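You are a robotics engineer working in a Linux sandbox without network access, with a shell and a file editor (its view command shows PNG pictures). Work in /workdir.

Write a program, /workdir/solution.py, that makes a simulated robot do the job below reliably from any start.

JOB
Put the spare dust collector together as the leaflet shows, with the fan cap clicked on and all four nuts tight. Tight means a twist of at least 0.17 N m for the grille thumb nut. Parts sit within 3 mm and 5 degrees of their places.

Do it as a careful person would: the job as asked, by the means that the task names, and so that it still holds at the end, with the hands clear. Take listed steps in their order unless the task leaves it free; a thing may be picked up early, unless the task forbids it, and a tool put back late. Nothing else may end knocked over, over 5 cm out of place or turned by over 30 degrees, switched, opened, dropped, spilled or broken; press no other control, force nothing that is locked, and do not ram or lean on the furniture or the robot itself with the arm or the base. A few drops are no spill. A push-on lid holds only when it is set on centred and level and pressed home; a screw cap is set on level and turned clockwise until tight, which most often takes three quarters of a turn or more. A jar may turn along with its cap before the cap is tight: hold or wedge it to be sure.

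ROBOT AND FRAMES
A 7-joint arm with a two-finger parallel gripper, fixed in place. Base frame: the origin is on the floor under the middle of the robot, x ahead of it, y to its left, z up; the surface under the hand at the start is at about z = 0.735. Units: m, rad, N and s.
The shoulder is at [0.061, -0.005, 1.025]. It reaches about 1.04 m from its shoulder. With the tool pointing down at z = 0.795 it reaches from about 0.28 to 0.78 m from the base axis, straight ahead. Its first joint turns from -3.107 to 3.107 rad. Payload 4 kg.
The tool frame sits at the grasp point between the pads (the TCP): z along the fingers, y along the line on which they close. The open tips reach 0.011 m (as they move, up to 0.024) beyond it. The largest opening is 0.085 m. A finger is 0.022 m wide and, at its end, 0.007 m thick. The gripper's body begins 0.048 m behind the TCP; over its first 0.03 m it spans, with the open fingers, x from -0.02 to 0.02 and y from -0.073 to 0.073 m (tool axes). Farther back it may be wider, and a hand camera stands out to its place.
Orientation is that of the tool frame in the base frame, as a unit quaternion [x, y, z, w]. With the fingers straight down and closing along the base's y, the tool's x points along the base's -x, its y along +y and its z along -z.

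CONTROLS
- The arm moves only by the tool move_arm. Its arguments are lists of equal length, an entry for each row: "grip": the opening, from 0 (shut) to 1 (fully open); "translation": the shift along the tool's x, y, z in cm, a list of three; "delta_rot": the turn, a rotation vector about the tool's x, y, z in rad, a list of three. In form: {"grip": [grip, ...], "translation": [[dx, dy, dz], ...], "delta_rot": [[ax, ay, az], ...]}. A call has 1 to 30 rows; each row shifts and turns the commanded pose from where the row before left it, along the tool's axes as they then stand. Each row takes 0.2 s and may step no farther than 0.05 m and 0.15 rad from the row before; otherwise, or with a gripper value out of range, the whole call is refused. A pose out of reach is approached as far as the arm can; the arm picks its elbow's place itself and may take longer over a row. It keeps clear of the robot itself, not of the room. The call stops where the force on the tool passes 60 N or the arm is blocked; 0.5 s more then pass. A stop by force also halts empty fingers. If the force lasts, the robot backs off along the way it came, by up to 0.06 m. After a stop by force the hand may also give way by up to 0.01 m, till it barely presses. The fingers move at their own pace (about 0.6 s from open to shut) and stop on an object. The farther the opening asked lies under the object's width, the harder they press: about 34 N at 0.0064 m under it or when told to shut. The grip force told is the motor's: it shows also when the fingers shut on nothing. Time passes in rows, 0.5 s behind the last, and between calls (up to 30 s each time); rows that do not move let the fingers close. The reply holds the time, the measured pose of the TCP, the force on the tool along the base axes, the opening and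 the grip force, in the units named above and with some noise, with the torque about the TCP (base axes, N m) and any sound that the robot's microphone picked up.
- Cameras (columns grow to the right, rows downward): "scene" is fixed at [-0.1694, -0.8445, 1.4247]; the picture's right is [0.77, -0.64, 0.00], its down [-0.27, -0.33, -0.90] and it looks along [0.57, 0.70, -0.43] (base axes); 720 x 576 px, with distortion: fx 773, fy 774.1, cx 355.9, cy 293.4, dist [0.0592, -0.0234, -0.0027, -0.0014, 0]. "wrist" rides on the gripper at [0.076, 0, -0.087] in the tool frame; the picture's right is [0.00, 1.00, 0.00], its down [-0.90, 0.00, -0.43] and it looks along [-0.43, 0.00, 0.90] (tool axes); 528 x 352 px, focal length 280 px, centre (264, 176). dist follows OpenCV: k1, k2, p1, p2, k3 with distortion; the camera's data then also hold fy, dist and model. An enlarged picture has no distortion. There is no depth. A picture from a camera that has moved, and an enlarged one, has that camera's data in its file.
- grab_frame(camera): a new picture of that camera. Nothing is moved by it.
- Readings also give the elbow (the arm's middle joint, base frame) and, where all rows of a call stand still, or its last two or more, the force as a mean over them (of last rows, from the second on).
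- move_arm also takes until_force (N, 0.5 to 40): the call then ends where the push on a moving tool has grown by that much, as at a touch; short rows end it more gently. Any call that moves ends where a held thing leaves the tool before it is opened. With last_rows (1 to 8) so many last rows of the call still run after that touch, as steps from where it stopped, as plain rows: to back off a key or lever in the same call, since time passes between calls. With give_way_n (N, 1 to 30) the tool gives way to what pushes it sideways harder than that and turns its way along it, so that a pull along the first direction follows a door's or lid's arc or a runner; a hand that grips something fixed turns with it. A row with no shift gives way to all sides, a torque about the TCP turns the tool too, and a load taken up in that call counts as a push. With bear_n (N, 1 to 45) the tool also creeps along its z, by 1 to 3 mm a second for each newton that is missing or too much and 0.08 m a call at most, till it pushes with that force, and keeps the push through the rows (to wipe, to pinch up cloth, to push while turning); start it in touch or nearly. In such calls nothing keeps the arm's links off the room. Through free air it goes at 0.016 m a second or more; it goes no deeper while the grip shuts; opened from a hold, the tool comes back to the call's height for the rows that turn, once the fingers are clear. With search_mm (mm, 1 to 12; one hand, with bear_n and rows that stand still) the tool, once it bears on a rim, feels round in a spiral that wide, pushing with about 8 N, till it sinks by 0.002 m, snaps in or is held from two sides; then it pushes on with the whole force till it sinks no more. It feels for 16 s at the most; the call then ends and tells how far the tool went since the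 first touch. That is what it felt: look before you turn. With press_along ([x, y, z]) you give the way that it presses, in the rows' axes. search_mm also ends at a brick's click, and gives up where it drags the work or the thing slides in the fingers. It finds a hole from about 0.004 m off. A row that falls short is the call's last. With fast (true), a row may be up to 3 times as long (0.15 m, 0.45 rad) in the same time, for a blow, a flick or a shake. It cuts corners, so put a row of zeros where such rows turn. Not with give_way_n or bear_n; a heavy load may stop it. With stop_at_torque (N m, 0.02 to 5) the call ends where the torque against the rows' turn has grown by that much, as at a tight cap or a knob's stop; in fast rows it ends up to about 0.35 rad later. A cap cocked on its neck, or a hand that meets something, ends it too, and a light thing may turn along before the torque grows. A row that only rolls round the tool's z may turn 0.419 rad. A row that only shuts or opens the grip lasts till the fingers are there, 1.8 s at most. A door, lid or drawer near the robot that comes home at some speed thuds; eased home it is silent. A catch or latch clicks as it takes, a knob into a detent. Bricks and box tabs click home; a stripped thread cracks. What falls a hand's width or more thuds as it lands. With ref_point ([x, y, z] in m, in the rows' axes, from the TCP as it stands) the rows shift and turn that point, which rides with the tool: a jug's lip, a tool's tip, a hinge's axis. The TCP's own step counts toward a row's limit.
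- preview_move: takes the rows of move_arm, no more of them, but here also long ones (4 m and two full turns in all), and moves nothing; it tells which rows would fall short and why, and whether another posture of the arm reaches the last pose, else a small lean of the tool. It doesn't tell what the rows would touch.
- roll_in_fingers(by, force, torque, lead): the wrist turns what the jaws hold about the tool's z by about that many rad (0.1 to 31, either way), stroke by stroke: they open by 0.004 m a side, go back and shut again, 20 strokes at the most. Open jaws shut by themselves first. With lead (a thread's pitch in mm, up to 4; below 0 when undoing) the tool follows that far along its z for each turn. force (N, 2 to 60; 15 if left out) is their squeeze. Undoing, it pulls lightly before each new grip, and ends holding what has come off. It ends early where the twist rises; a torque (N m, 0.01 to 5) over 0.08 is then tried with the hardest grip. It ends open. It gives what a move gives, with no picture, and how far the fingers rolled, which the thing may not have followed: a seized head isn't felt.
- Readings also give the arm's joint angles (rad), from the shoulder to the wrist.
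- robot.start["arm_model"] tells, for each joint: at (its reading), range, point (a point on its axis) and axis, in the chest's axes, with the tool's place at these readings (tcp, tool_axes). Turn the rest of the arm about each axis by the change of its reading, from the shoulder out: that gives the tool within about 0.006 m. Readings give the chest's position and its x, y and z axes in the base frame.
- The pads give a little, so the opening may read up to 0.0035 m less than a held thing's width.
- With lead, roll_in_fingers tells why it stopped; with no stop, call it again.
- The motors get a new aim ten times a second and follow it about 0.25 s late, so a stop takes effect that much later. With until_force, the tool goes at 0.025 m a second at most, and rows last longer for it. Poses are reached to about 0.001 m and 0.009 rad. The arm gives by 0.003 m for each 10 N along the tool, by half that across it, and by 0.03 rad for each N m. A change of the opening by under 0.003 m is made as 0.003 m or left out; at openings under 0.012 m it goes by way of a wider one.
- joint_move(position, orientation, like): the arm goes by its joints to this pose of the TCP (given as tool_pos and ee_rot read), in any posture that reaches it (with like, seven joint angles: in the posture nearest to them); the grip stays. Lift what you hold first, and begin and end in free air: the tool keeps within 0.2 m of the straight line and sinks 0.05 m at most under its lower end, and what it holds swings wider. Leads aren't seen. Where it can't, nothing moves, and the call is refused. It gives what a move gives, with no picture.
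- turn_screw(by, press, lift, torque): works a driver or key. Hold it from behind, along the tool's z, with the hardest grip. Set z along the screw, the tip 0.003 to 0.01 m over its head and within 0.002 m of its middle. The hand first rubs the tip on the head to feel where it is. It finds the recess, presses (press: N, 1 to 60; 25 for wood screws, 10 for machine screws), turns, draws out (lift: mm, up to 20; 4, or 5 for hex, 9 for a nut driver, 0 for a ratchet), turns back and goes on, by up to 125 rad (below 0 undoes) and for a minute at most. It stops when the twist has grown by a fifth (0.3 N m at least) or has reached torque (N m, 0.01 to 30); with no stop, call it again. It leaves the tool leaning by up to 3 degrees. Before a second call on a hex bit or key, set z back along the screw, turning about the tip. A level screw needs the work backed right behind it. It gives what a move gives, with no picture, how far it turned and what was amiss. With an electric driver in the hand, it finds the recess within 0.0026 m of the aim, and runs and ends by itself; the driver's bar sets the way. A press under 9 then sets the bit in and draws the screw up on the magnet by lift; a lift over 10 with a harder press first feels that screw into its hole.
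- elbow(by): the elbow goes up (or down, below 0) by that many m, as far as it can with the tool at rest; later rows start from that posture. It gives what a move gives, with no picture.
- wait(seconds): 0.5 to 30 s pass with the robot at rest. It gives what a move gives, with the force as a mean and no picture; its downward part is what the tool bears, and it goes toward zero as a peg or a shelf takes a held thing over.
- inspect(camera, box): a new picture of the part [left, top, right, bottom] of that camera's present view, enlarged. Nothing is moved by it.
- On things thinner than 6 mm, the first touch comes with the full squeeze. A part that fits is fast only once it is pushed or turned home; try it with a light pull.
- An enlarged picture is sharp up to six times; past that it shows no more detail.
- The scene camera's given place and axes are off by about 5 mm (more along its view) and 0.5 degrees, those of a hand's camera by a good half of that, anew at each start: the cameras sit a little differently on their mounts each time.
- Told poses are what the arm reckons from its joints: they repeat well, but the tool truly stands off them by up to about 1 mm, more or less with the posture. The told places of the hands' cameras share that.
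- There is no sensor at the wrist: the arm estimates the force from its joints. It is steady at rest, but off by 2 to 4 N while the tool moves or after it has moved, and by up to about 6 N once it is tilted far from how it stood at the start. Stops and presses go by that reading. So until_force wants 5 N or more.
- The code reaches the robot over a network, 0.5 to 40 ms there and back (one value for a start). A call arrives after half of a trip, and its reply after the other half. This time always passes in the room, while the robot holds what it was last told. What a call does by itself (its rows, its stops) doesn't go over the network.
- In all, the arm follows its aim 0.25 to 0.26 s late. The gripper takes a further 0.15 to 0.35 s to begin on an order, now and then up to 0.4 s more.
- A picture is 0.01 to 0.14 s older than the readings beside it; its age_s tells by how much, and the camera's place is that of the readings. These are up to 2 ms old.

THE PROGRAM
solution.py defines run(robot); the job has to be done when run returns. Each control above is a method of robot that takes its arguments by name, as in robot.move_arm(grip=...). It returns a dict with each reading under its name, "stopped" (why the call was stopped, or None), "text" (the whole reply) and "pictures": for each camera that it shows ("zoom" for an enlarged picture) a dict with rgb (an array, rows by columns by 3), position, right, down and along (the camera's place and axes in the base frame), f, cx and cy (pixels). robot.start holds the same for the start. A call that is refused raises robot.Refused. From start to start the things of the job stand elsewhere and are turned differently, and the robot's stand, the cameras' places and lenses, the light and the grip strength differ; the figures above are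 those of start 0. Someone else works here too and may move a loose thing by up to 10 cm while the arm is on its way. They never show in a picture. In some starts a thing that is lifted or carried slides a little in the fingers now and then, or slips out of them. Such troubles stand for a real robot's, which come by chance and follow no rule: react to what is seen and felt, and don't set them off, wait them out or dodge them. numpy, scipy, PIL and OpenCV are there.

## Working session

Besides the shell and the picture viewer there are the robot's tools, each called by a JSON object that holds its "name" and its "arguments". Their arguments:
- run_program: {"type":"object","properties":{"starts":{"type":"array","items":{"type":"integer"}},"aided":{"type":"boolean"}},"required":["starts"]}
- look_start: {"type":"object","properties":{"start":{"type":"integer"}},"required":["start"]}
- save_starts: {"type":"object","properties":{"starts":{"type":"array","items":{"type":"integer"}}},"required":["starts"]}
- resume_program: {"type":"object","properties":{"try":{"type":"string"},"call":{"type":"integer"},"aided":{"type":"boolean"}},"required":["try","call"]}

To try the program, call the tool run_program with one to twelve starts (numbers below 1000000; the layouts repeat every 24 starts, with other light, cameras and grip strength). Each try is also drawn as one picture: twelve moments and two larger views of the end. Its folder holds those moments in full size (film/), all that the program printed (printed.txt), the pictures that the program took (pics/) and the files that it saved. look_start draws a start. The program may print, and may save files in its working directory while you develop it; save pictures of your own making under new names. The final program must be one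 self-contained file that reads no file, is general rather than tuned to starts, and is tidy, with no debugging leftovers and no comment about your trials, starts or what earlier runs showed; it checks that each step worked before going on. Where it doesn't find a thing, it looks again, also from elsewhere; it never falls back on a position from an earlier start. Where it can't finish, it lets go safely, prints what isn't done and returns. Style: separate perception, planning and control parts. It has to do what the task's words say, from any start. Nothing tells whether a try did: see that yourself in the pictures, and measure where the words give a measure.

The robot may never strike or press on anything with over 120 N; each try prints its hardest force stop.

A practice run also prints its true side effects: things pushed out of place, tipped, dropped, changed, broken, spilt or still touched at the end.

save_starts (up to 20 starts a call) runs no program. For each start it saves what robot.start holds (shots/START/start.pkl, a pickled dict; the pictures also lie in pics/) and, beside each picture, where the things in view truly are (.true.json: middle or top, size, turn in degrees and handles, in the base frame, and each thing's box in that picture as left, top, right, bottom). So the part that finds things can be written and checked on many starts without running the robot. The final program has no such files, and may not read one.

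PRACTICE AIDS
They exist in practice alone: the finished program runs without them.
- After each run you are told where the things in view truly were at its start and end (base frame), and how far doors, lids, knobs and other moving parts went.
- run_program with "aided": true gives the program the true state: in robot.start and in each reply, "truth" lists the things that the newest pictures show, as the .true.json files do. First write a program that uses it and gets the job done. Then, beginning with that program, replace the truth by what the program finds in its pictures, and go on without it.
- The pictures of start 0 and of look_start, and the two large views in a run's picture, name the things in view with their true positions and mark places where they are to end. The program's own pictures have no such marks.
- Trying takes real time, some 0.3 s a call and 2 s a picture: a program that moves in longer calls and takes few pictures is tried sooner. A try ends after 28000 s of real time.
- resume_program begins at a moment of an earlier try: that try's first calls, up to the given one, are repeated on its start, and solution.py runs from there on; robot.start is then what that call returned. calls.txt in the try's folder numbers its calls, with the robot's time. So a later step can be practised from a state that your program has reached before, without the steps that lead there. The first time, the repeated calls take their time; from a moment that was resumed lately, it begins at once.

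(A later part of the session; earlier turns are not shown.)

{"name": "run_program", "arguments": {"starts": [216,217,218,219,221,222,223,226,227,229,230,231], "aided": true}}

```text
start 216: the program ran to its end; ended at 1063 s after 445 calls; force stops 0; side effects: none; picture: runs/046_start216/film.png
truly, at the start (base frame, m): dust collector housing middle [0.65, 0.175, 0.784], turned -173.0 degrees; fan motor middle [0.539, 0.423, 0.76], turned -89.0 degrees; fan wheel middle [0.656, 0.455, 0.747], turned -35.0 degrees; spacer sleeve middle [0.708, 0.003, 0.764], turned 108.0 degrees; spacer sleeve middle [0.727, -0.074, 0.764], turned 99.0 degrees; spacer sleeve middle [0.726, 0.304, 0.76], turned 115.0 degrees; spacer sleeve middle [0.614, -0.155, 0.764], turned 71.0 degrees; filter frame middle [0.681, 0.615, 0.75], turned -89.0 degrees; pleated filter middle [0.539, 0.615, 0.747], turned 1.0 degrees; pleated filter middle [0.519, -0.131, 0.747], turned -38.0 degrees; slotted grille middle [0.745, -0.202, 0.756], turned -169.0 degrees; wrist rest middle [0.751, 0.449, 0.751], turned -89.0 degrees; fan cap middle [0.502, 0.568, 0.744], turned 144.0 degrees; grille thumb nut middle [0.578, 0.016, 0.746], turned -92.0 degrees; grille thumb nut middle [0.597, -0.05, 0.746], turned 73.0 degrees; grille thumb nut middle [0.522, 0.017, 0.746], turned -92.0 degrees
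truly, at the end (base frame, m): dust collector housing middle [0.65, 0.175, 0.784], turned -173.0 degrees; fan motor middle [0.651, 0.175, 0.768], turned -173.0 degrees; fan wheel middle [0.652, 0.174, 0.774], turned 34.0 degrees; spacer sleeve middle [0.708, 0.003, 0.764], turned 108.0 degrees; spacer sleeve middle [0.727, -0.074, 0.764], turned 99.0 degrees; spacer sleeve middle [0.726, 0.304, 0.76], turned 115.0 degrees; spacer sleeve middle [0.614, -0.155, 0.764], turned 71.0 degrees; filter frame middle [0.681, 0.615, 0.75], turned -89.0 degrees; pleated filter middle [0.539, 0.615, 0.747], turned 1.0 degrees; pleated filter middle [0.519, -0.131, 0.747], turned -38.0 degrees; slotted grille middle [0.745, -0.202, 0.756], turned -169.0 degrees; wrist rest middle [0.751, 0.449, 0.751], turned -89.0 degrees; fan cap middle [0.564, 0.13, 0.74], turned 152.0 degrees; grille thumb nut middle [0.578, 0.016, 0.746], turned -92.0 degrees; grille thumb nut middle [0.597, -0.05, 0.746], turned 73.0 degrees; grille thumb nut middle [0.522, 0.017, 0.746], turned -92.0 degrees
Stopped: the fan cap cannot be taken.
Not done: fan cap, spacer sleeve.

start 217: the program ran to its end; ended at 651 s after 355 calls; force stops 0; side effects: none; picture: runs/046_start217/film.png
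truly, at the start (base frame, m): dust collector housing middle [0.555, 0.133, 0.784], turned 137.0 degrees; fan motor middle [0.444, 0.389, 0.757], turned 31.0 degrees; fan wheel middle [0.679, 0.379, 0.747], turned -90.0 degrees; spacer sleeve middle [0.718, 0.066, 0.76], turned 23.0 degrees; spacer sleeve middle [0.687, -0.14, 0.764], turned -46.0 degrees; spacer sleeve middle [0.736, 0.157, 0.76], turned 2.0 degrees; spacer sleeve middle [0.582, -0.232, 0.764], turned -132.0 degrees; filter frame middle [0.695, 0.548, 0.75], turned -90.0 degrees; pleated filter middle [0.553, 0.55, 0.747], turned 0.0 degrees; pleated filter middle [0.52, -0.274, 0.747], turned 0.0 degrees; slotted grille middle [0.695, -0.248, 0.756], turned -90.0 degrees; wrist rest middle [0.763, 0.382, 0.751], turned -90.0 degrees; fan cap middle [0.443, 0.525, 0.74], turned -137.0 degrees; grille thumb nut middle [0.593, -0.058, 0.746], turned 127.0 degrees; grille thumb nut middle [0.741, -0.102, 0.746], turned 116.0 degrees; grille thumb nut middle [0.537, -0.048, 0.746], turned -90.0 degrees
truly, at the end (base frame, m): dust collector housing middle [0.555, 0.133, 0.784], turned 137.0 degrees; fan motor middle [0.556, 0.133, 0.767], turned -133.0 degrees; fan wheel middle [0.557, 0.132, 0.774], turned -15.0 degrees; spacer sleeve middle [0.47, 0.129, 0.771], turned 87.0 degrees; spacer sleeve middle [0.687, -0.14, 0.764], turned -46.0 degrees; spacer sleeve middle [0.435, 0.146, 0.76], turned 69.0 degrees; spacer sleeve middle [0.582, -0.232, 0.764], turned -132.0 degrees; filter frame middle [0.695, 0.548, 0.75], turned -90.0 degrees; pleated filter middle [0.553, 0.55, 0.747], turned 0.0 degrees; pleated filter middle [0.52, -0.274, 0.747], turned 0.0 degrees; slotted grille middle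 [0.695, -0.248, 0.756], turned -90.0 degrees; wrist rest middle [0.763, 0.382, 0.751], turned -90.0 degrees; fan cap middle [0.556, 0.133, 0.789], turned 176.0 degrees; grille thumb nut middle [0.593, -0.058, 0.746], turned 127.0 degrees; grille thumb nut middle [0.741, -0.102, 0.746], turned 116.0 degrees; grille thumb nut middle [0.537, -0.048, 0.746], turned -90.0 degrees
The dust collector is assembled.

start 218: the program ran to its end; ended at 605 s after 368 calls; force stops 1, the hardest at 75 N; side effects: none; picture: runs/046_start218/film.png
truly, at the start (base frame, m): dust collector housing middle [0.567, 0.167, 0.784], turned 174.0 degrees; fan motor middle [0.537, 0.488, 0.76], turned -1.0 degrees; fan wheel middle [0.679, 0.379, 0.748], turned -90.0 degrees; spacer sleeve middle [0.705, 0.008, 0.76], turned 166.0 degrees; spacer sleeve middle [0.747, -0.13, 0.764], turned 175.0 degrees; spacer sleeve middle [0.781, 0.078, 0.76], turned -62.0 degrees; spacer sleeve middle [0.711, -0.139, 0.764], turned -32.0 degrees; filter frame middle [0.695, 0.548, 0.75], turned -90.0 degrees; pleated filter middle [0.42, 0.322, 0.743], turned -139.0 degrees; pleated filter middle [0.553, -0.265, 0.747], turned 0.0 degrees; slotted grille middle [0.706, -0.272, 0.756], turned 107.0 degrees; wrist rest middle [0.763, 0.382, 0.751], turned -90.0 degrees; fan cap middle [0.548, 0.547, 0.744], turned -149.0 degrees; grille thumb nut middle [0.593, -0.048, 0.746], turned -90.0 degrees; grille thumb nut middle [0.593, -0.106, 0.746], turned -90.0 degrees; grille thumb nut middle [0.392, -0.024, 0.742], turned 128.0 degrees
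truly, at the end (base frame, m): dust collector housing middle [0.568, 0.167, 0.784], turned 174.0 degrees; fan motor middle [0.568, 0.167, 0.767], turned -96.0 degrees; fan wheel middle [0.568, 0.166, 0.774], turned -32.0 degrees; spacer sleeve middle [0.705, 0.008, 0.76], turned 166.0 degrees; spacer sleeve middle [0.482, 0.202, 0.76], turned -158.0 degrees; spacer sleeve middle [0.781, 0.078, 0.76], turned -62.0 degrees; spacer sleeve middle [0.501, 0.112, 0.771], turned 82.0 degrees; filter frame middle [0.695, 0.548, 0.75], turned -90.0 degrees; pleated filter middle [0.42, 0.322, 0.743], turned -139.0 degrees; pleated filter middle [0.553, -0.265, 0.747], turned 0.0 degrees; slotted grille middle [0.706, -0.272, 0.756], turned 107.0 degrees; wrist rest middle [0.763, 0.382, 0.751], turned -90.0 degrees; fan cap middle [0.568, 0.167, 0.789], turned -23.0 degrees; grille thumb nut middle [0.593, -0.048, 0.746], turned -90.0 degrees; grille thumb nut middle [0.593, -0.106, 0.746], turned -90.0 degrees; grille thumb nut middle [0.392, -0.024, 0.742], turned 128.0 degrees
The dust collector is assembled.

start 219: the program ran to its end; ended at 2317 s after 1323 calls; force stops 0; side effects: none; picture: runs/046_start219/film.png
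truly, at the start (base frame, m): dust collector housing middle [0.618, 0.128, 0.784], turned -164.0 degrees; fan motor middle [0.554, 0.551, 0.76], turned -45.0 degrees; fan wheel middle [0.651, 0.396, 0.748], turned 174.0 degrees; spacer sleeve middle [0.729, 0.005, 0.76], turned -39.0 degrees; spacer sleeve middle [0.626, -0.185, 0.764], turned 111.0 degrees; spacer sleeve middle [0.761, -0.036, 0.764], turned -133.0 degrees; spacer sleeve middle [0.776, -0.079, 0.764], turned -175.0 degrees; filter frame middle [0.695, 0.548, 0.75], turned -90.0 degrees; pleated filter middle [0.439, 0.353, 0.743], turned 157.0 degrees; pleated filter middle [0.531, -0.29, 0.747], turned 13.0 degrees; slotted grille middle [0.752, -0.255, 0.756], turned -86.0 degrees; wrist rest middle [0.763, 0.382, 0.751], turned -90.0 degrees; fan cap middle [0.441, 0.537, 0.74], turned 38.0 degrees; grille thumb nut middle [0.593, -0.048, 0.746], turned -90.0 degrees; grille thumb nut middle [0.746, -0.137, 0.746], turned 131.0 degrees; grille thumb nut middle [0.523, -0.21, 0.746], turned -146.0 degrees
truly, at the end (base frame, m): dust collector housing middle [0.618, 0.128, 0.784], turned -164.0 degrees; fan motor middle [0.619, 0.129, 0.768], turned -74.0 degrees; fan wheel middle [0.617, 0.128, 0.774], turned -111.0 degrees; spacer sleeve middle [0.729, 0.005, 0.76], turned -39.0 degrees; spacer sleeve middle [0.626, -0.185, 0.764], turned 111.0 degrees; spacer sleeve middle [0.761, -0.036, 0.764], turned -133.0 degrees; spacer sleeve middle [0.776, -0.079, 0.764], turned -175.0 degrees; filter frame middle [0.695, 0.548, 0.75], turned -90.0 degrees; pleated filter middle [0.439, 0.353, 0.743], turned 157.0 degrees; pleated filter middle [0.531, -0.29, 0.747], turned 13.0 degrees; slotted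 grille middle [0.752, -0.255, 0.756], turned -86.0 degrees; wrist rest middle [0.763, 0.382, 0.751], turned -90.0 degrees; fan cap middle [0.558, 0.206, 0.74], turned -2.0 degrees; grille thumb nut middle [0.593, -0.048, 0.746], turned -90.0 degrees; grille thumb nut middle [0.746, -0.137, 0.746], turned 131.0 degrees; grille thumb nut middle [0.523, -0.21, 0.746], turned -146.0 degrees
Stopped: no fan cap was found.
Not done: fan cap, spacer sleeve.

start 221: the program ran to its end; ended at 1009 s after 435 calls; force stops 0; side effects: none; picture: runs/046_start221/film.png
truly, at the start (base frame, m): dust collector housing middle [0.638, 0.111, 0.784], turned -17.0 degrees; fan motor middle [0.338, 0.408, 0.757], turned -126.0 degrees; fan wheel middle [0.625, 0.327, 0.747], turned -101.0 degrees; spacer sleeve middle [0.773, 0.107, 0.76], turned 170.0 degrees; spacer sleeve middle [0.589, -0.179, 0.764], turned 52.0 degrees; spacer sleeve middle [0.771, -0.081, 0.764], turned 73.0 degrees; spacer sleeve middle [0.691, -0.144, 0.764], turned 167.0 degrees; filter frame middle [0.695, 0.498, 0.75], turned -90.0 degrees; pleated filter middle [0.562, 0.513, 0.747], turned 15.0 degrees; pleated filter middle [0.562, -0.29, 0.747], turned -80.0 degrees; slotted grille middle [0.732, -0.315, 0.756], turned 79.0 degrees; wrist rest middle [0.763, 0.332, 0.751], turned -90.0 degrees; fan cap middle [0.347, 0.271, 0.74], turned -57.0 degrees; grille thumb nut middle [0.593, -0.098, 0.746], turned -90.0 degrees; grille thumb nut middle [0.596, -0.217, 0.746], turned -179.0 degrees; grille thumb nut middle [0.382, -0.307, 0.742], turned 180.0 degrees
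truly, at the end (base frame, m): dust collector housing middle [0.638, 0.111, 0.784], turned -17.0 degrees; fan motor middle [0.639, 0.111, 0.767], turned 73.0 degrees; fan wheel middle [0.639, 0.11, 0.774], turned -68.0 degrees; spacer sleeve middle [0.773, 0.107, 0.76], turned 170.0 degrees; spacer sleeve middle [0.589, -0.179, 0.764], turned 52.0 degrees; spacer sleeve middle [0.771, -0.081, 0.764], turned 73.0 degrees; spacer sleeve middle [0.691, -0.144, 0.764], turned 167.0 degrees; filter frame middle [0.695, 0.498, 0.75], turned -90.0 degrees; pleated filter middle [0.562, 0.513, 0.747], turned 15.0 degrees; pleated filter middle [0.562, -0.29, 0.747], turned -80.0 degrees; slotted grille middle [0.732, -0.315, 0.756], turned 79.0 degrees; wrist rest middle [0.763, 0.332, 0.751], turned -90.0 degrees; fan cap middle [0.555, 0.149, 0.74], turned -31.0 degrees; grille thumb nut middle [0.593, -0.098, 0.746], turned -90.0 degrees; grille thumb nut middle [0.596, -0.217, 0.746], turned -179.0 degrees; grille thumb nut middle [0.382, -0.307, 0.742], turned 180.0 degrees
Stopped: the fan cap cannot be taken.
Not done: fan cap, spacer sleeve.

start 222: the program ran to its end; ended at 651 s after 355 calls; force stops 0; side effects: none; picture: runs/046_start222/film.png
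truly, at the start (base frame, m): dust collector housing middle [0.643, 0.08, 0.784], turned 146.0 degrees; fan motor middle [0.41, 0.28, 0.757], turned -7.0 degrees; fan wheel middle [0.679, 0.329, 0.747], turned -90.0 degrees; spacer sleeve middle [0.776, -0.111, 0.764], turned -136.0 degrees; spacer sleeve middle [0.684, -0.159, 0.764], turned -169.0 degrees; spacer sleeve middle [0.65, -0.083, 0.764], turned 124.0 degrees; spacer sleeve middle [0.73, -0.147, 0.764], turned 84.0 degrees; filter frame middle [0.695, 0.498, 0.75], turned -90.0 degrees; pleated filter middle [0.57, 0.456, 0.747], turned -13.0 degrees; pleated filter middle [0.565, -0.337, 0.747], turned -158.0 degrees; slotted grille middle [0.728, -0.322, 0.756], turned -157.0 degrees; wrist rest middle [0.763, 0.332, 0.751], turned -90.0 degrees; fan cap middle [0.428, 0.47, 0.74], turned -141.0 degrees; grille thumb nut middle [0.593, -0.098, 0.746], turned -90.0 degrees; grille thumb nut middle [0.593, -0.156, 0.746], turned -90.0 degrees; grille thumb nut middle [0.546, -0.196, 0.746], turned 10.0 degrees
truly, at the end (base frame, m): dust collector housing middle [0.643, 0.08, 0.784], turned 146.0 degrees; fan wheel middle [0.644, 0.079, 0.774], turned -8.0 degrees; spacer sleeve middle [0.776, -0.111, 0.764], turned -136.0 degrees; spacer sleeve middle [0.684, -0.159, 0.764], turned -169.0 degrees; spacer sleeve middle [0.65, -0.083, 0.764], turned 124.0 degrees; spacer sleeve middle [0.558, 0.064, 0.771], turned -29.0 degrees; filter frame middle [0.695, 0.498, 0.75], turned -90.0 degrees; pleated filter middle [0.57, 0.456, 0.747], turned -13.0 degrees; pleated filter middle [0.565, -0.337, 0.747], turned -158.0 degrees; slotted grille middle [0.728, -0.322, 0.756], turned -157.0 degrees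; wrist rest middle [0.763, 0.332, 0.751], turned -90.0 degrees; fan cap middle [0.643, 0.08, 0.789], turned -158.0 degrees; grille thumb nut middle [0.593, -0.098, 0.746], turned -90.0 degrees; grille thumb nut middle [0.593, -0.156, 0.746], turned -90.0 degrees; grille thumb nut middle [0.546, -0.196, 0.746], turned 10.0 degrees; grille thumb nut middle [0.473, -0.078, 0.742], turned 131.0 degrees
The dust collector is assembled.

start 223: the program ran to its end; ended at 952 s after 477 calls; force stops 0; side effects: none; picture: runs/046_start223/film.png
truly, at the start (base frame, m): dust collector housing middle [0.58, 0.161, 0.784], turned -89.0 degrees; fan motor middle [0.382, 0.378, 0.757], turned 1.0 degrees; fan wheel middle [0.679, 0.379, 0.747], turned -90.0 degrees; spacer sleeve middle [0.597, 0.032, 0.76], turned 43.0 degrees; spacer sleeve middle [0.592, -0.152, 0.764], turned -141.0 degrees; spacer sleeve middle [0.728, 0.184, 0.76], turned -47.0 degrees; spacer sleeve middle [0.691, -0.16, 0.764], turned 173.0 degrees; filter frame middle [0.695, 0.548, 0.75], turned -90.0 degrees; pleated filter middle [0.553, 0.55, 0.747], turned 0.0 degrees; pleated filter middle [0.522, -0.276, 0.747], turned -5.0 degrees; slotted grille middle [0.664, -0.271, 0.756], turned -95.0 degrees; wrist rest middle [0.763, 0.382, 0.751], turned -90.0 degrees; fan cap middle [0.452, 0.343, 0.74], turned 64.0 degrees; grille thumb nut middle [0.507, 0.004, 0.742], turned 32.0 degrees; grille thumb nut middle [0.697, -0.11, 0.746], turned -180.0 degrees; grille thumb nut middle [0.548, -0.183, 0.746], turned -5.0 degrees
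truly, at the end (base frame, m): dust collector housing middle [0.58, 0.161, 0.784], turned -89.0 degrees; fan motor middle [0.58, 0.161, 0.767], turned -179.0 degrees; fan wheel middle [0.581, 0.16, 0.774], turned -36.0 degrees; spacer sleeve middle [0.597, 0.032, 0.76], turned 43.0 degrees; spacer sleeve middle [0.592, -0.152, 0.764], turned -141.0 degrees; spacer sleeve middle [0.728, 0.184, 0.76], turned -47.0 degrees; spacer sleeve middle [0.691, -0.16, 0.764], turned 173.0 degrees; filter frame middle [0.695, 0.548, 0.75], turned -90.0 degrees; pleated filter middle [0.553, 0.55, 0.747], turned 0.0 degrees; pleated filter middle [0.522, -0.276, 0.747], turned -5.0 degrees; slotted grille middle [0.664, -0.271, 0.756], turned -95.0 degrees; wrist rest middle [0.763, 0.382, 0.751], turned -90.0 degrees; fan cap middle [0.562, 0.04, 0.74], turned 65.0 degrees; grille thumb nut middle [0.507, 0.004, 0.742], turned 32.0 degrees; grille thumb nut middle [0.697, -0.11, 0.746], turned -180.0 degrees; grille thumb nut middle [0.548, -0.183, 0.746], turned -5.0 degrees
Stopped: the fan cap cannot be taken.
Not done: fan cap, spacer sleeve.

start 226: the program ran to its end; ended at 2592 s after 1574 calls; force stops 0; side effects: none; picture: runs/046_start226/film.png
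truly, at the start (base frame, m): dust collector housing middle [0.588, 0.104, 0.784], turned -42.0 degrees; fan motor middle [0.583, 0.424, 0.76], turned -92.0 degrees; fan wheel middle [0.717, 0.332, 0.748], turned -92.0 degrees; spacer sleeve middle [0.766, 0.069, 0.76], turned 163.0 degrees; spacer sleeve middle [0.738, -0.133, 0.764], turned 63.0 degrees; spacer sleeve middle [0.738, -0.001, 0.76], turned -39.0 degrees; spacer sleeve middle [0.666, -0.134, 0.764], turned -80.0 degrees; filter frame middle [0.738, 0.5, 0.75], turned -92.0 degrees; pleated filter middle [0.586, 0.546, 0.747], turned 147.0 degrees; pleated filter middle [0.603, -0.315, 0.747], turned 0.0 degrees; slotted grille middle [0.752, -0.254, 0.756], turned -97.0 degrees; wrist rest middle [0.8, 0.332, 0.751], turned -92.0 degrees; fan cap middle [0.516, 0.331, 0.74], turned 161.0 degrees; grille thumb nut middle [0.643, -0.098, 0.746], turned -90.0 degrees; grille thumb nut middle [0.629, -0.195, 0.746], turned -19.0 degrees; grille thumb nut middle [0.594, -0.074, 0.746], turned -22.0 degrees
truly, at the end (base frame, m): dust collector housing middle [0.588, 0.104, 0.784], turned -42.0 degrees; fan motor middle [0.589, 0.104, 0.767], turned 48.0 degrees; fan wheel middle [0.587, 0.104, 0.774], turned -144.0 degrees; spacer sleeve middle [0.766, 0.069, 0.76], turned 163.0 degrees; spacer sleeve middle [0.738, -0.133, 0.764], turned 63.0 degrees; spacer sleeve middle [0.738, -0.001, 0.76], turned -39.0 degrees; spacer sleeve middle [0.666, -0.134, 0.764], turned -80.0 degrees; filter frame middle [0.738, 0.5, 0.75], turned -92.0 degrees; pleated filter middle [0.586, 0.546, 0.747], turned 147.0 degrees; pleated filter middle [0.603, -0.315, 0.747], turned 0.0 degrees; slotted grille middle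 [0.752, -0.254, 0.756], turned -97.0 degrees; wrist rest middle [0.8, 0.332, 0.751], turned -92.0 degrees; fan cap middle [0.516, 0.331, 0.74], turned 161.0 degrees; grille thumb nut middle [0.643, -0.098, 0.746], turned -90.0 degrees; grille thumb nut middle [0.629, -0.195, 0.746], turned -19.0 degrees; grille thumb nut middle [0.594, -0.074, 0.746], turned -22.0 degrees
Stopped: no fan cap was found.
Not done: fan cap, spacer sleeve.

start 227: the program ran to its end; ended at 949 s after 479 calls; force stops 0; side effects: none; picture: runs/046_start227/film.png
truly, at the start (base frame, m): dust collector housing middle [0.604, 0.233, 0.784], turned -96.0 degrees; fan motor middle [0.395, 0.457, 0.757], turned -82.0 degrees; fan wheel middle [0.67, 0.42, 0.747], turned 14.0 degrees; spacer sleeve middle [0.612, 0.097, 0.76], turned 21.0 degrees; spacer sleeve middle [0.616, -0.056, 0.764], turned 102.0 degrees; spacer sleeve middle [0.734, 0.165, 0.76], turned -174.0 degrees; spacer sleeve middle [0.724, -0.064, 0.764], turned 124.0 degrees; filter frame middle [0.695, 0.598, 0.75], turned -90.0 degrees; pleated filter middle [0.539, 0.567, 0.747], turned 150.0 degrees; pleated filter middle [0.507, -0.188, 0.747], turned -179.0 degrees; slotted grille middle [0.753, -0.215, 0.756], turned 179.0 degrees; wrist rest middle [0.763, 0.432, 0.751], turned -90.0 degrees; fan cap middle [0.429, 0.372, 0.74], turned -176.0 degrees; grille thumb nut middle [0.58, 0.01, 0.746], turned 122.0 degrees; grille thumb nut middle [0.582, -0.061, 0.746], turned -91.0 degrees; grille thumb nut middle [0.536, -0.014, 0.746], turned 176.0 degrees
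truly, at the end (base frame, m): dust collector housing middle [0.604, 0.233, 0.784], turned -96.0 degrees; fan motor middle [0.604, 0.233, 0.768], turned 174.0 degrees; fan wheel middle [0.605, 0.234, 0.775], turned 111.0 degrees; spacer sleeve middle [0.612, 0.097, 0.76], turned 21.0 degrees; spacer sleeve middle [0.616, -0.056, 0.764], turned 102.0 degrees; spacer sleeve middle [0.734, 0.165, 0.76], turned -174.0 degrees; spacer sleeve middle [0.724, -0.064, 0.764], turned 124.0 degrees; filter frame middle [0.695, 0.598, 0.75], turned -90.0 degrees; pleated filter middle [0.539, 0.567, 0.747], turned 150.0 degrees; pleated filter middle [0.507, -0.188, 0.747], turned -179.0 degrees; slotted grille middle [0.753, -0.215, 0.756], turned 179.0 degrees; wrist rest middle [0.763, 0.432, 0.751], turned -90.0 degrees; fan cap middle [0.506, 0.156, 0.745], turned -141.0 degrees; grille thumb nut middle [0.58, 0.01, 0.746], turned 122.0 degrees; grille thumb nut middle [0.582, -0.061, 0.746], turned -91.0 degrees; grille thumb nut middle [0.536, -0.014, 0.746], turned 176.0 degrees
Stopped: the fan cap cannot be taken.
Not done: fan cap, spacer sleeve.

start 229: the program ran to its end; ended at 578 s after 323 calls; force stops 0; side effects: none; picture: runs/046_start229/film.png
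truly, at the start (base frame, m): dust collector housing middle [0.647, 0.129, 0.784], turned -1.0 degrees; fan motor middle [0.55, 0.358, 0.76], turned -90.0 degrees; fan wheel middle [0.679, 0.379, 0.747], turned -90.0 degrees; spacer sleeve middle [0.638, -0.028, 0.764], turned 68.0 degrees; spacer sleeve middle [0.633, -0.09, 0.764], turned -180.0 degrees; spacer sleeve middle [0.705, 0.251, 0.76], turned -25.0 degrees; spacer sleeve middle [0.628, -0.128, 0.764], turned -68.0 degrees; filter frame middle [0.695, 0.548, 0.75], turned -90.0 degrees; pleated filter middle [0.553, 0.55, 0.747], turned 0.0 degrees; pleated filter middle [0.567, -0.232, 0.747], turned -17.0 degrees; slotted grille middle [0.695, -0.248, 0.756], turned -90.0 degrees; wrist rest middle [0.763, 0.382, 0.751], turned -90.0 degrees; fan cap middle [0.445, 0.521, 0.74], turned -169.0 degrees; grille thumb nut middle [0.589, 0.011, 0.742], turned 12.0 degrees; grille thumb nut middle [0.676, -0.138, 0.746], turned -38.0 degrees; grille thumb nut middle [0.426, -0.025, 0.742], turned -128.0 degrees
truly, at the end (base frame, m): dust collector housing middle [0.647, 0.129, 0.784], turned -1.0 degrees; fan wheel middle [0.647, 0.128, 0.774], turned -52.0 degrees; spacer sleeve middle [0.638, -0.028, 0.764], turned 68.0 degrees; spacer sleeve middle [0.633, -0.09, 0.764], turned -180.0 degrees; spacer sleeve middle [0.556, 0.041, 0.76], turned -75.0 degrees; spacer sleeve middle [0.708, 0.188, 0.771], turned 30.0 degrees; filter frame middle [0.695, 0.548, 0.75], turned -90.0 degrees; pleated filter middle [0.553, 0.55, 0.747], turned 0.0 degrees; pleated filter middle [0.567, -0.232, 0.747], turned -17.0 degrees; slotted grille middle [0.695, -0.248, 0.756], turned -90.0 degrees; wrist rest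 middle [0.763, 0.382, 0.751], turned -90.0 degrees; fan cap middle [0.647, 0.129, 0.789], turned -25.0 degrees; grille thumb nut middle [0.589, 0.011, 0.742], turned 12.0 degrees; grille thumb nut middle [0.676, -0.138, 0.746], turned -38.0 degrees; grille thumb nut middle [0.426, -0.025, 0.742], turned -128.0 degrees; grille thumb nut middle [0.542, -0.151, 0.746], turned -13.0 degrees
The dust collector is assembled.

start 230: the program ran to its end; ended at 958 s after 426 calls; force stops 0; side effects: none; picture: runs/046_start230/film.png
truly, at the start (base frame, m): dust collector housing middle [0.596, 0.112, 0.784], turned -174.0 degrees; fan motor middle [0.556, 0.378, 0.76], turned 156.0 degrees; fan wheel middle [0.679, 0.329, 0.747], turned -90.0 degrees; spacer sleeve middle [0.73, 0.112, 0.76], turned 142.0 degrees; spacer sleeve middle [0.768, -0.15, 0.764], turned -176.0 degrees; spacer sleeve middle [0.757, -0.012, 0.76], turned -162.0 degrees; spacer sleeve middle [0.662, -0.189, 0.764], turned -118.0 degrees; filter frame middle [0.695, 0.498, 0.75], turned -90.0 degrees; pleated filter middle [0.553, 0.5, 0.747], turned 0.0 degrees; pleated filter middle [0.56, -0.239, 0.747], turned 8.0 degrees; slotted grille middle [0.725, -0.316, 0.756], turned -7.0 degrees; wrist rest middle [0.763, 0.332, 0.751], turned -90.0 degrees; fan cap middle [0.397, 0.381, 0.74], turned 131.0 degrees; grille thumb nut middle [0.626, -0.159, 0.746], turned -95.0 degrees; grille thumb nut middle [0.705, -0.132, 0.746], turned -105.0 degrees; grille thumb nut middle [0.498, -0.323, 0.746], turned -133.0 degrees
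truly, at the end (base frame, m): dust collector housing middle [0.596, 0.112, 0.784], turned -174.0 degrees; fan motor middle [0.596, 0.111, 0.768], turned -174.0 degrees; fan wheel middle [0.595, 0.112, 0.774], turned -172.0 degrees; spacer sleeve middle [0.73, 0.112, 0.76], turned 142.0 degrees; spacer sleeve middle [0.768, -0.15, 0.764], turned -176.0 degrees; spacer sleeve middle [0.757, -0.012, 0.76], turned -162.0 degrees; spacer sleeve middle [0.662, -0.189, 0.764], turned -118.0 degrees; filter frame middle [0.695, 0.498, 0.75], turned -90.0 degrees; pleated filter middle [0.553, 0.5, 0.747], turned 0.0 degrees; pleated filter middle [0.56, -0.239, 0.747], turned 8.0 degrees; slotted grille middle [0.725, -0.316, 0.756], turned -7.0 degrees; wrist rest middle [0.763, 0.332, 0.751], turned -90.0 degrees; fan cap middle [0.568, 0.017, 0.74], turned 131.0 degrees; grille thumb nut middle [0.626, -0.159, 0.746], turned -95.0 degrees; grille thumb nut middle [0.705, -0.132, 0.746], turned -105.0 degrees; grille thumb nut middle [0.498, -0.323, 0.746], turned -133.0 degrees
Stopped: the fan cap cannot be taken.
Not done: fan cap, spacer sleeve.

start 231: the program ran to its end; ended at 643 s after 351 calls; force stops 0; side effects: none; picture: runs/046_start231/film.png
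truly, at the start (base frame, m): dust collector housing middle [0.538, 0.157, 0.784], turned 132.0 degrees; fan motor middle [0.55, 0.526, 0.76], turned -94.0 degrees; fan wheel middle [0.655, 0.396, 0.748], turned -172.0 degrees; spacer sleeve middle [0.734, 0.178, 0.76], turned 70.0 degrees; spacer sleeve middle [0.631, -0.142, 0.764], turned -99.0 degrees; spacer sleeve middle [0.681, 0.262, 0.76], turned 88.0 degrees; spacer sleeve middle [0.694, -0.088, 0.764], turned -153.0 degrees; filter frame middle [0.695, 0.548, 0.75], turned -90.0 degrees; pleated filter middle [0.386, 0.335, 0.743], turned 140.0 degrees; pleated filter middle [0.545, -0.307, 0.747], turned 125.0 degrees; slotted grille middle [0.695, -0.248, 0.756], turned -90.0 degrees; wrist rest middle [0.763, 0.382, 0.751], turned -90.0 degrees; fan cap middle [0.543, 0.45, 0.744], turned 70.0 degrees; grille thumb nut middle [0.576, -0.127, 0.746], turned -95.0 degrees; grille thumb nut middle [0.766, -0.124, 0.746], turned -30.0 degrees; grille thumb nut middle [0.421, -0.014, 0.742], turned 45.0 degrees
truly, at the end (base frame, m): dust collector housing middle [0.538, 0.157, 0.784], turned 132.0 degrees; fan motor middle [0.538, 0.156, 0.767], turned -48.0 degrees; fan wheel middle [0.537, 0.157, 0.774], turned 133.0 degrees; spacer sleeve middle [0.734, 0.178, 0.76], turned 70.0 degrees; spacer sleeve middle [0.451, 0.162, 0.771], turned 152.0 degrees; spacer sleeve middle [0.681, 0.262, 0.76], turned 88.0 degrees; spacer sleeve middle [0.694, -0.088, 0.764], turned -153.0 degrees; filter frame middle [0.695, 0.548, 0.75], turned -90.0 degrees; pleated filter middle [0.386, 0.335, 0.743], turned 140.0 degrees; pleated filter middle [0.545, -0.307, 0.747], turned 125.0 degrees; slotted grille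 middle [0.695, -0.248, 0.756], turned -90.0 degrees; wrist rest middle [0.763, 0.382, 0.751], turned -90.0 degrees; fan cap middle [0.538, 0.156, 0.789], turned -48.0 degrees; grille thumb nut middle [0.576, -0.127, 0.746], turned -95.0 degrees; grille thumb nut middle [0.766, -0.124, 0.746], turned -30.0 degrees; grille thumb nut middle [0.421, -0.014, 0.742], turned 45.0 degrees
The dust collector is assembled.
```

```bash
cd /workdir; cp dev/final_045.py solution.py; for s in 216 219 221 223 227 230; do echo == $s; grep -E "DROP|install SETBACK|CRASH|trace|examine" runs/046_start$s/log.txt | grep -i "cap" | head -7 | sed 's/  */ /g' | cut -c1-170; done
```

```text
== 216
#164 t297 r654 DROP fan cap gap 8 [96.49 41.45 67.59]
#184 t340 r761 examine 0.99 fan cap mid [564.35 130.03 5.01] y3 t0 TRUE [564. 130. 5.] foot 0 yaw 152.0 tilt 0
#184 t340 r761 trace True 0 fan cap near [558.77 122.85 802.05] 
#184 t340 r860 install SETBACK the fan cap cannot be taken
#199 t404 r1000 examine 0.99 fan cap mid [564.31 129.95 5.02] y-7 t0 TRUE [564. 130. 5.] foot 0 yaw 152.0 tilt 0
#199 t404 r1000 trace True 0 fan cap near [564.35 130.03 740.01] 
#227 t453 r1250 install SETBACK the fan cap cannot be taken
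== 219
#207 t387 r854 DROP fan cap gap 9 [ 35.39 -97.66 66.29]
#227 t434 r987 examine 0.82 fan cap mid [557.64 206.06 5.4 ] y6 t3 TRUE [558. 206. 5.] foot 0 yaw -2.0 tilt 0
#227 t434 r987 trace True 0 fan cap near [556.69 213.2 801.39] 
#227 t434 r1065 install SETBACK the fan cap cannot be taken
#238 t488 r1162 examine 0.00 fan cap mid [549.2 72.2 17.8] y106 t97 TRUE [558. 206. 5.] foot 0 yaw -2.0 tilt 0
#244 t499 r1179 examine 0.43 fan cap mid [430.57 312.6 25.79] y-23 t91 TRUE [558. 206. 5.] foot 0 yaw -2.0 tilt 0
#251 t516 r1200 examine 0.29 fan cap mid [566.1 49.94 53.37] y-72 t88 TRUE [558. 206. 5.] foot 0 yaw -2.0 tilt 0
== 221
#166 t306 r678 DROP fan cap gap 6 [-95.06 42.7 67.82]
#186 t349 r781 examine 0.93 fan cap mid [553.98 148.97 5.14] y106 t0 TRUE [555. 149. 5.] foot 0 yaw -31.0 tilt 0
#186 t349 r781 trace True 0 fan cap near [560.43 180.81 802.59] 
#186 t349 r880 install SETBACK the fan cap cannot be taken
#201 t405 r971 examine 0.93 fan cap mid [554.21 149.02 4.72] y-68 t0 TRUE [555. 149. 5.] foot 0 yaw -31.0 tilt 0
#201 t405 r971 trace True 0 fan cap near [553.98 148.97 740.14] 
#227 t449 r1198 install SETBACK the fan cap cannot be taken
== 223
#161 t284 r680 DROP fan cap gap 12 [-96.27 -83.61 67.88]
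#182 t332 r793 examine 0.88 fan cap mid [489.74 245.66 7.81] y17 t90 TRUE [490. 246. 10.] foot 0 yaw 17.0 tilt 90
#182 t332 r793 trace True 0 fan cap near [494.74 253.6 802.52] 
#208 t371 r850 examine 1.00 fan cap mid [351.68 454.17 7.82] y60 t90 TRUE [352. 454. 10.] foot 0 yaw -132.0 tilt 90
#208 t371 r850 trace True 0 fan cap near [351.87 454.38 743.76] 
#237 t423 r922 examine 0.96 fan cap mid [299.09 417.61 4.53] y0 t0 TRUE [299. 419. 5.] foot 0 yaw 60.0 tilt 0
#237 t423 r922 trace True 0 fan cap near [299.2 417.47 746.13] 
== 227
#210 t384 r885 DROP fan cap gap 8 [ 79.89 -94.59 27.03]
#230 t428 r994 examine 0.95 fan cap mid [506.53 156.37 9.39] y-142 t90 TRUE [506. 156. 10.] foot -2 yaw -141.0 tilt 90
#230 t428 r994 trace True 0 fan cap near [501.32 163.11 762.21] 
#230 t428 r999 install SETBACK the fan cap cannot be taken
#245 t465 r1104 examine 0.96 fan cap mid [506.12 156.48 9.49] y-142 t90 TRUE [506. 156. 10.] foot -2 yaw -141.0 tilt 90
#245 t465 r1104 trace True 0 fan cap near [506.53 156.37 744.39] 
#271 t512 r1257 install SETBACK the fan cap cannot be taken
== 230
#163 t283 r658 DROP fan cap gap 10 [98.12 -3.57 66.19]
#183 t329 r753 examine 0.99 fan cap mid [500.36 89.24 5.51] y4 t0 TRUE [500. 89. 5.] foot 0 yaw 128.0 tilt 0
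#183 t329 r753 trace True 0 fan cap near [498.03 103.61 801.01] 
#195 t354 r795 DROP fan cap gap 4 [35.16 92.67 66.51]
#215 t396 r907 examine 0.84 fan cap mid [568.58 16.84 4.45] y158 t0 TRUE [568. 17. 5.] foot 0 yaw 131.0 tilt 0
#215 t396 r907 trace True 0 fan cap near [572.12 15.61 801.26] 
#215 t396 r991 install SETBACK the fan cap cannot be taken
```

```bash
cd /workdir && grep -E "find_parts|DROP|install|CRASH|trace|examine" runs/046_start226/log.txt | head -30 | sed 's/  */ /g' | cut -c1-700; echo; grep -B6 -A6 -i "passes 60\|force stop\|blocked\|limit" runs/046_start218/log.txt | sed 's/  */ /g' | cut -c1-260 | head -30
```

```text
#5 t7 r11 examine 0.90 housing mid [587.88 104.56 48.56] y49 t1 TRUE [588. 104. 49.] foot 0 yaw -42.0 tilt 0
#112 t152 r350 find_parts sing[588.4 104.0 -0.0 y-41.3 t0.1] rame[738.1 499.5 3.0 y88.3 t0.3] ille[751.4 -255.2 12.7 y-97.0 t0.7] heel[717.6 332.1 5.8 y10.0 t1.0] rest[798.2 331.4 8.8 y87.2 t3.4] lter[602.4 -316.1 2.9 y0.3 t0.9] lter[586.7 546.1 3.2 y147.4 t0.9] otor[583.6 423.8 5.3 y-2.4 t0.2] nut[630.2 -196.9 6.4 y11.0 t0.1] nut[586.4 -229.1 -0.1 y24.2 t0.2] nut[642.9 -100.8 2.0 y0.7 t0.1] nut[594.1 -73.7 3.5 y8.3 t0.1] eeve[737.9 -132.4 4.9 y0.0 t0.1] eeve[765.7 66.8 0.3 y4.2 t0.1] eeve[738.1 -2.7 4.7 y-0.0 t0.3] eeve[666.0 -136.3 4.4 y-0.0 t0.1]
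#124 t174 r380 DROP motor gap 4 [ 37.1 -102.45 27.07]
#127 t179 r384 install SETBACK dropped on purpose
#145 t221 r501 examine 0.91 motor mid [548.76 3.08 21.14] y-132 t0 TRUE [549. 4. 22.] foot 0 yaw -132.0 tilt 0
#145 t221 r501 trace True 0 motor near [548.73 2.56 762.16] 
#164 t253 r549 install DONE motor [588.9 104.1 11.5 y-41.3 t0.1] TRUE [589. 104. 33.] foot 11 yaw 48.0 tilt 0
#176 t271 r577 DROP fan wheel gap 4 [ 27.21 -131.12 14.75]
#179 t276 r581 install SETBACK dropped on purpose
#196 t304 r639 examine 0.95 fan wheel mid [521.67 -13.25 8.77] y9 t0 TRUE [521. -14. 8.] foot 0 yaw -93.0 tilt 0
#196 t304 r639 trace True 0 fan wheel near [522.42 -12.33 749.7 ] 
#215 t328 r674 install DONE fan wheel [589.1 103.6 31.1 y-41.9 t0.1] TRUE [587. 104. 39.] foot 31 yaw -144.0 tilt 0
#273 t435 r851 examine 0.27 fan cap mid [630.39 -56.21 12.3 ] y0 t90 TRUE [516. 331. 5.] foot 0 yaw 161.0 tilt 0
#279 t449 r868 examine 0.31 fan cap mid [640.38 -54.94 11.12] y0 t90 TRUE [516. 331. 5.] foot 0 yaw 161.0 tilt 0
#285 t463 r889 examine 0.32 fan cap mid [618.6 -55.42 9.5 ] y-180 t90 TRUE [516. 331. 5.] foot 0 yaw 161.0 tilt 0
#311 t520 r982 install SETBACK no fan cap was found
#390 t629 r1207 find_parts sing[588.9 104.0 0.2 y-41.6 t0.0] otor[589.3 104.0 11.8 y-41.6 t0.1] heel[589.1 103.6 31.1 y-41.9 t0.1] rame[738.1 498.9 3.0 y88.3 t0.2] ille[751.1 -255.6 13.6 y-97.1 t0.9] rest[799.5 331.3 4.0 y87.8 t4.0] lter[602.6 -316.1 3.1 y0.2 t0.7] lter[587.0 545.8 4.4 y147.4 t0.8] nut[642.8 -98.9 4.7 y0.3 t0.1] nut[629.5 -195.8 6.2 y10.7 t0.1] nut[586.0 -229.9 0.0 y24.8 t0.2] nut[593.9 -75.1 5.1 y8.8 t0.1] eeve[665.7 -136.4 2.4 y0.0 t0.3] eeve[737.5 -133.4 5.1 y-0.2 t0.2] eeve[738.0 -2.3 0.4 y2.6 t0.3] eeve[765.6 67.1 0.3 y6.5 t0.1]
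#434 t708 r1336 examine 0.40 fan cap mid [551.37 191.61 23.62] y-131 t92 TRUE [516. 331. 5.] foot 0 yaw 161.0 tilt 0
#457 t753 r1390 examine 0.26 fan cap mid [621.33 -56.18 11.31] y-179 t90 TRUE [516. 331. 5.] foot 0 yaw 161.0 tilt 0
#463 t767 r1406 examine 0.24 fan cap mid [630.76 -55.74 8.07] y175 t90 TRUE [516. 331. 5.] foot 0 yaw 161.0 tilt 0
#489 t824 r1483 install SETBACK no fan cap was found
#568 t926 r1639 find_parts sing[588.9 104.0 0.2 y-41.6 t0.0] otor[589.3 104.0 11.8 y-41.6 t0.1] heel[589.1 103.6 31.1 y-41.9 t0.1] rame[738.6 498.1 3.0 y88.3 t0.1] ille[751.1 -255.4 13.4 y-97.1 t0.6] rest[799.1 330.5 3.3 y88.1 t4.5] lter[602.6 -315.9 2.4 y0.1 t0.8] lter[586.9 546.0 3.9 y147.4 t0.8] nut[643.2 -97.7 4.9 y0.6 t0.1] nut[586.7 -229.1 -0.1 y24.7 t0.2] nut[629.4 -196.5 6.5 y11.2 t0.1] nut[594.3 -73.8 4.4 y8.9 t0.1] eeve[738.6 -132.2 4.2 y-0.0 t0.2] eeve[666.2 -135.9 3.9 y0.0 t0.3] eeve[738.0 -2.0 4.2 y-0.0 t0.5] eeve[765.7 67.6 0.2 y4.6 t0.0]
#607 t991 r1730 examine 0.00 fan cap mid [555.91 180.77 6.74] y49 t88 TRUE [516. 331. 5.] foot 0 yaw 161.0 tilt 0
#609 t993 r1733 examine 0.00 fan cap mid [553.03 177.73 7.86] y49 t88 TRUE [516. 331. 5.] foot 0 yaw 161.0 tilt 0
#616 t1003 r1744 examine 0.14 fan cap mid [549.29 173.77 11.29] y-131 t90 TRUE [516. 331. 5.] foot 0 yaw 161.0 tilt 0
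#622 t1012 r1755 examine 0.40 fan cap mid [543.93 167.5 6.67] y-131 t92 TRUE [516. 331. 5.] foot 0 yaw 161.0 tilt 0
#624 t1016 r1758 examine 0.00 fan cap mid [535.7 157.87 8.62] y49 t89 TRUE [516. 331. 5.] foot 0 yaw 161.0 tilt 0
#646 t1058 r1807 examine 0.24 fan cap mid [632.14 -56.49 11.52] y-179 t90 TRUE [516. 331. 5.] foot 0 yaw 161.0 tilt 0
#652 t1072 r1822 examine 0.31 fan cap mid [622.2 -55.23 7.61] y-180 t90 TRUE [516. 331. 5.] foot 0 yaw 161.0 tilt 0
#654 t1076 r1826 examine 0.00 fan cap mid [624.99 -55.21 2.02] y0 t89 TRUE [516. 331. 5.] foot 0 yaw 161.0 tilt 0

#218 t336 r678 install DONE fan wheel [567.3 167.0 30.9 y172.6 t0.1] TRUE [567. 166. 39.] foot 31 yaw -33.0 tilt 0
#220 t340 r684 match v220 fan cap: sup 0.96 share 1.00 d [ 0.55 -0.58 1.63] [ 0.51 0.23 -0.02] surprise 0.7 [548.5 546.9 4.1 y-0.0 t0.6]
#223 t344 r688 match v223 fan cap: sup 0.98 share 1.00 d [0.06 0.48 1.26] [ 0.04 0.01 -0.02] surprise 1.6 [548.5 547.3 5.0 y-0.0 t0.1]
#224 t346 r690 take fan cap from tilt 0 pitch 6 skew 0 at [0. 0.] cost 0.16 w 18.8 ff 17.5 in-hand offset [-0.15 -0.12 0.28] [ 0.11 -0.13 -0. ] q [ 0.79 1.25 -0.22 0.6 0.25 1.2 -0.24]
#226 t347 r692 match v226 fan cap: sup 1.00 share 0.53 d [0.15 0.31 0.72] [-1.71 2.02 -0.01] surprise 1.4 [549.2 546.5 24.7 y-0.1 t2.5]
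#228 t352 r702 match v228 fan cap: sup 1.00 share 0.53 d [0.26 0.05 0.48] [-0.53 2.02 0.07] surprise 1.0 [567.7 167.0 111.9 y-36.5 t2.1]
#230 t356 r710 TEXT stopped in row 6: the force on the tool passed its limit at 75 N (the readings are from after the stop); the commanded pose is now the measured one F [-1.6 -0.3 6.6] w 18.8
#230 t356 r710 install SETBACK the fan cap was stopped on its way
#234 t368 r727 let_go lean 6
#234 t368 r727 put_back 
#238 t375 r735 seek_assembly 
#241 t381 r739 elbow {'by': 0.02} swivel 0.57 -> 0.26 [ 0.48 0.99 -0.61] [ 0.58 0.94 -0.25] moved 0.5 dt 1.5
#252 t398 r791 examine 0.99 fan cap mid [548.75 545.84 9.83] y130 t0 TRUE [549. 546. 9.] foot 4 yaw -150.0 tilt 0
```

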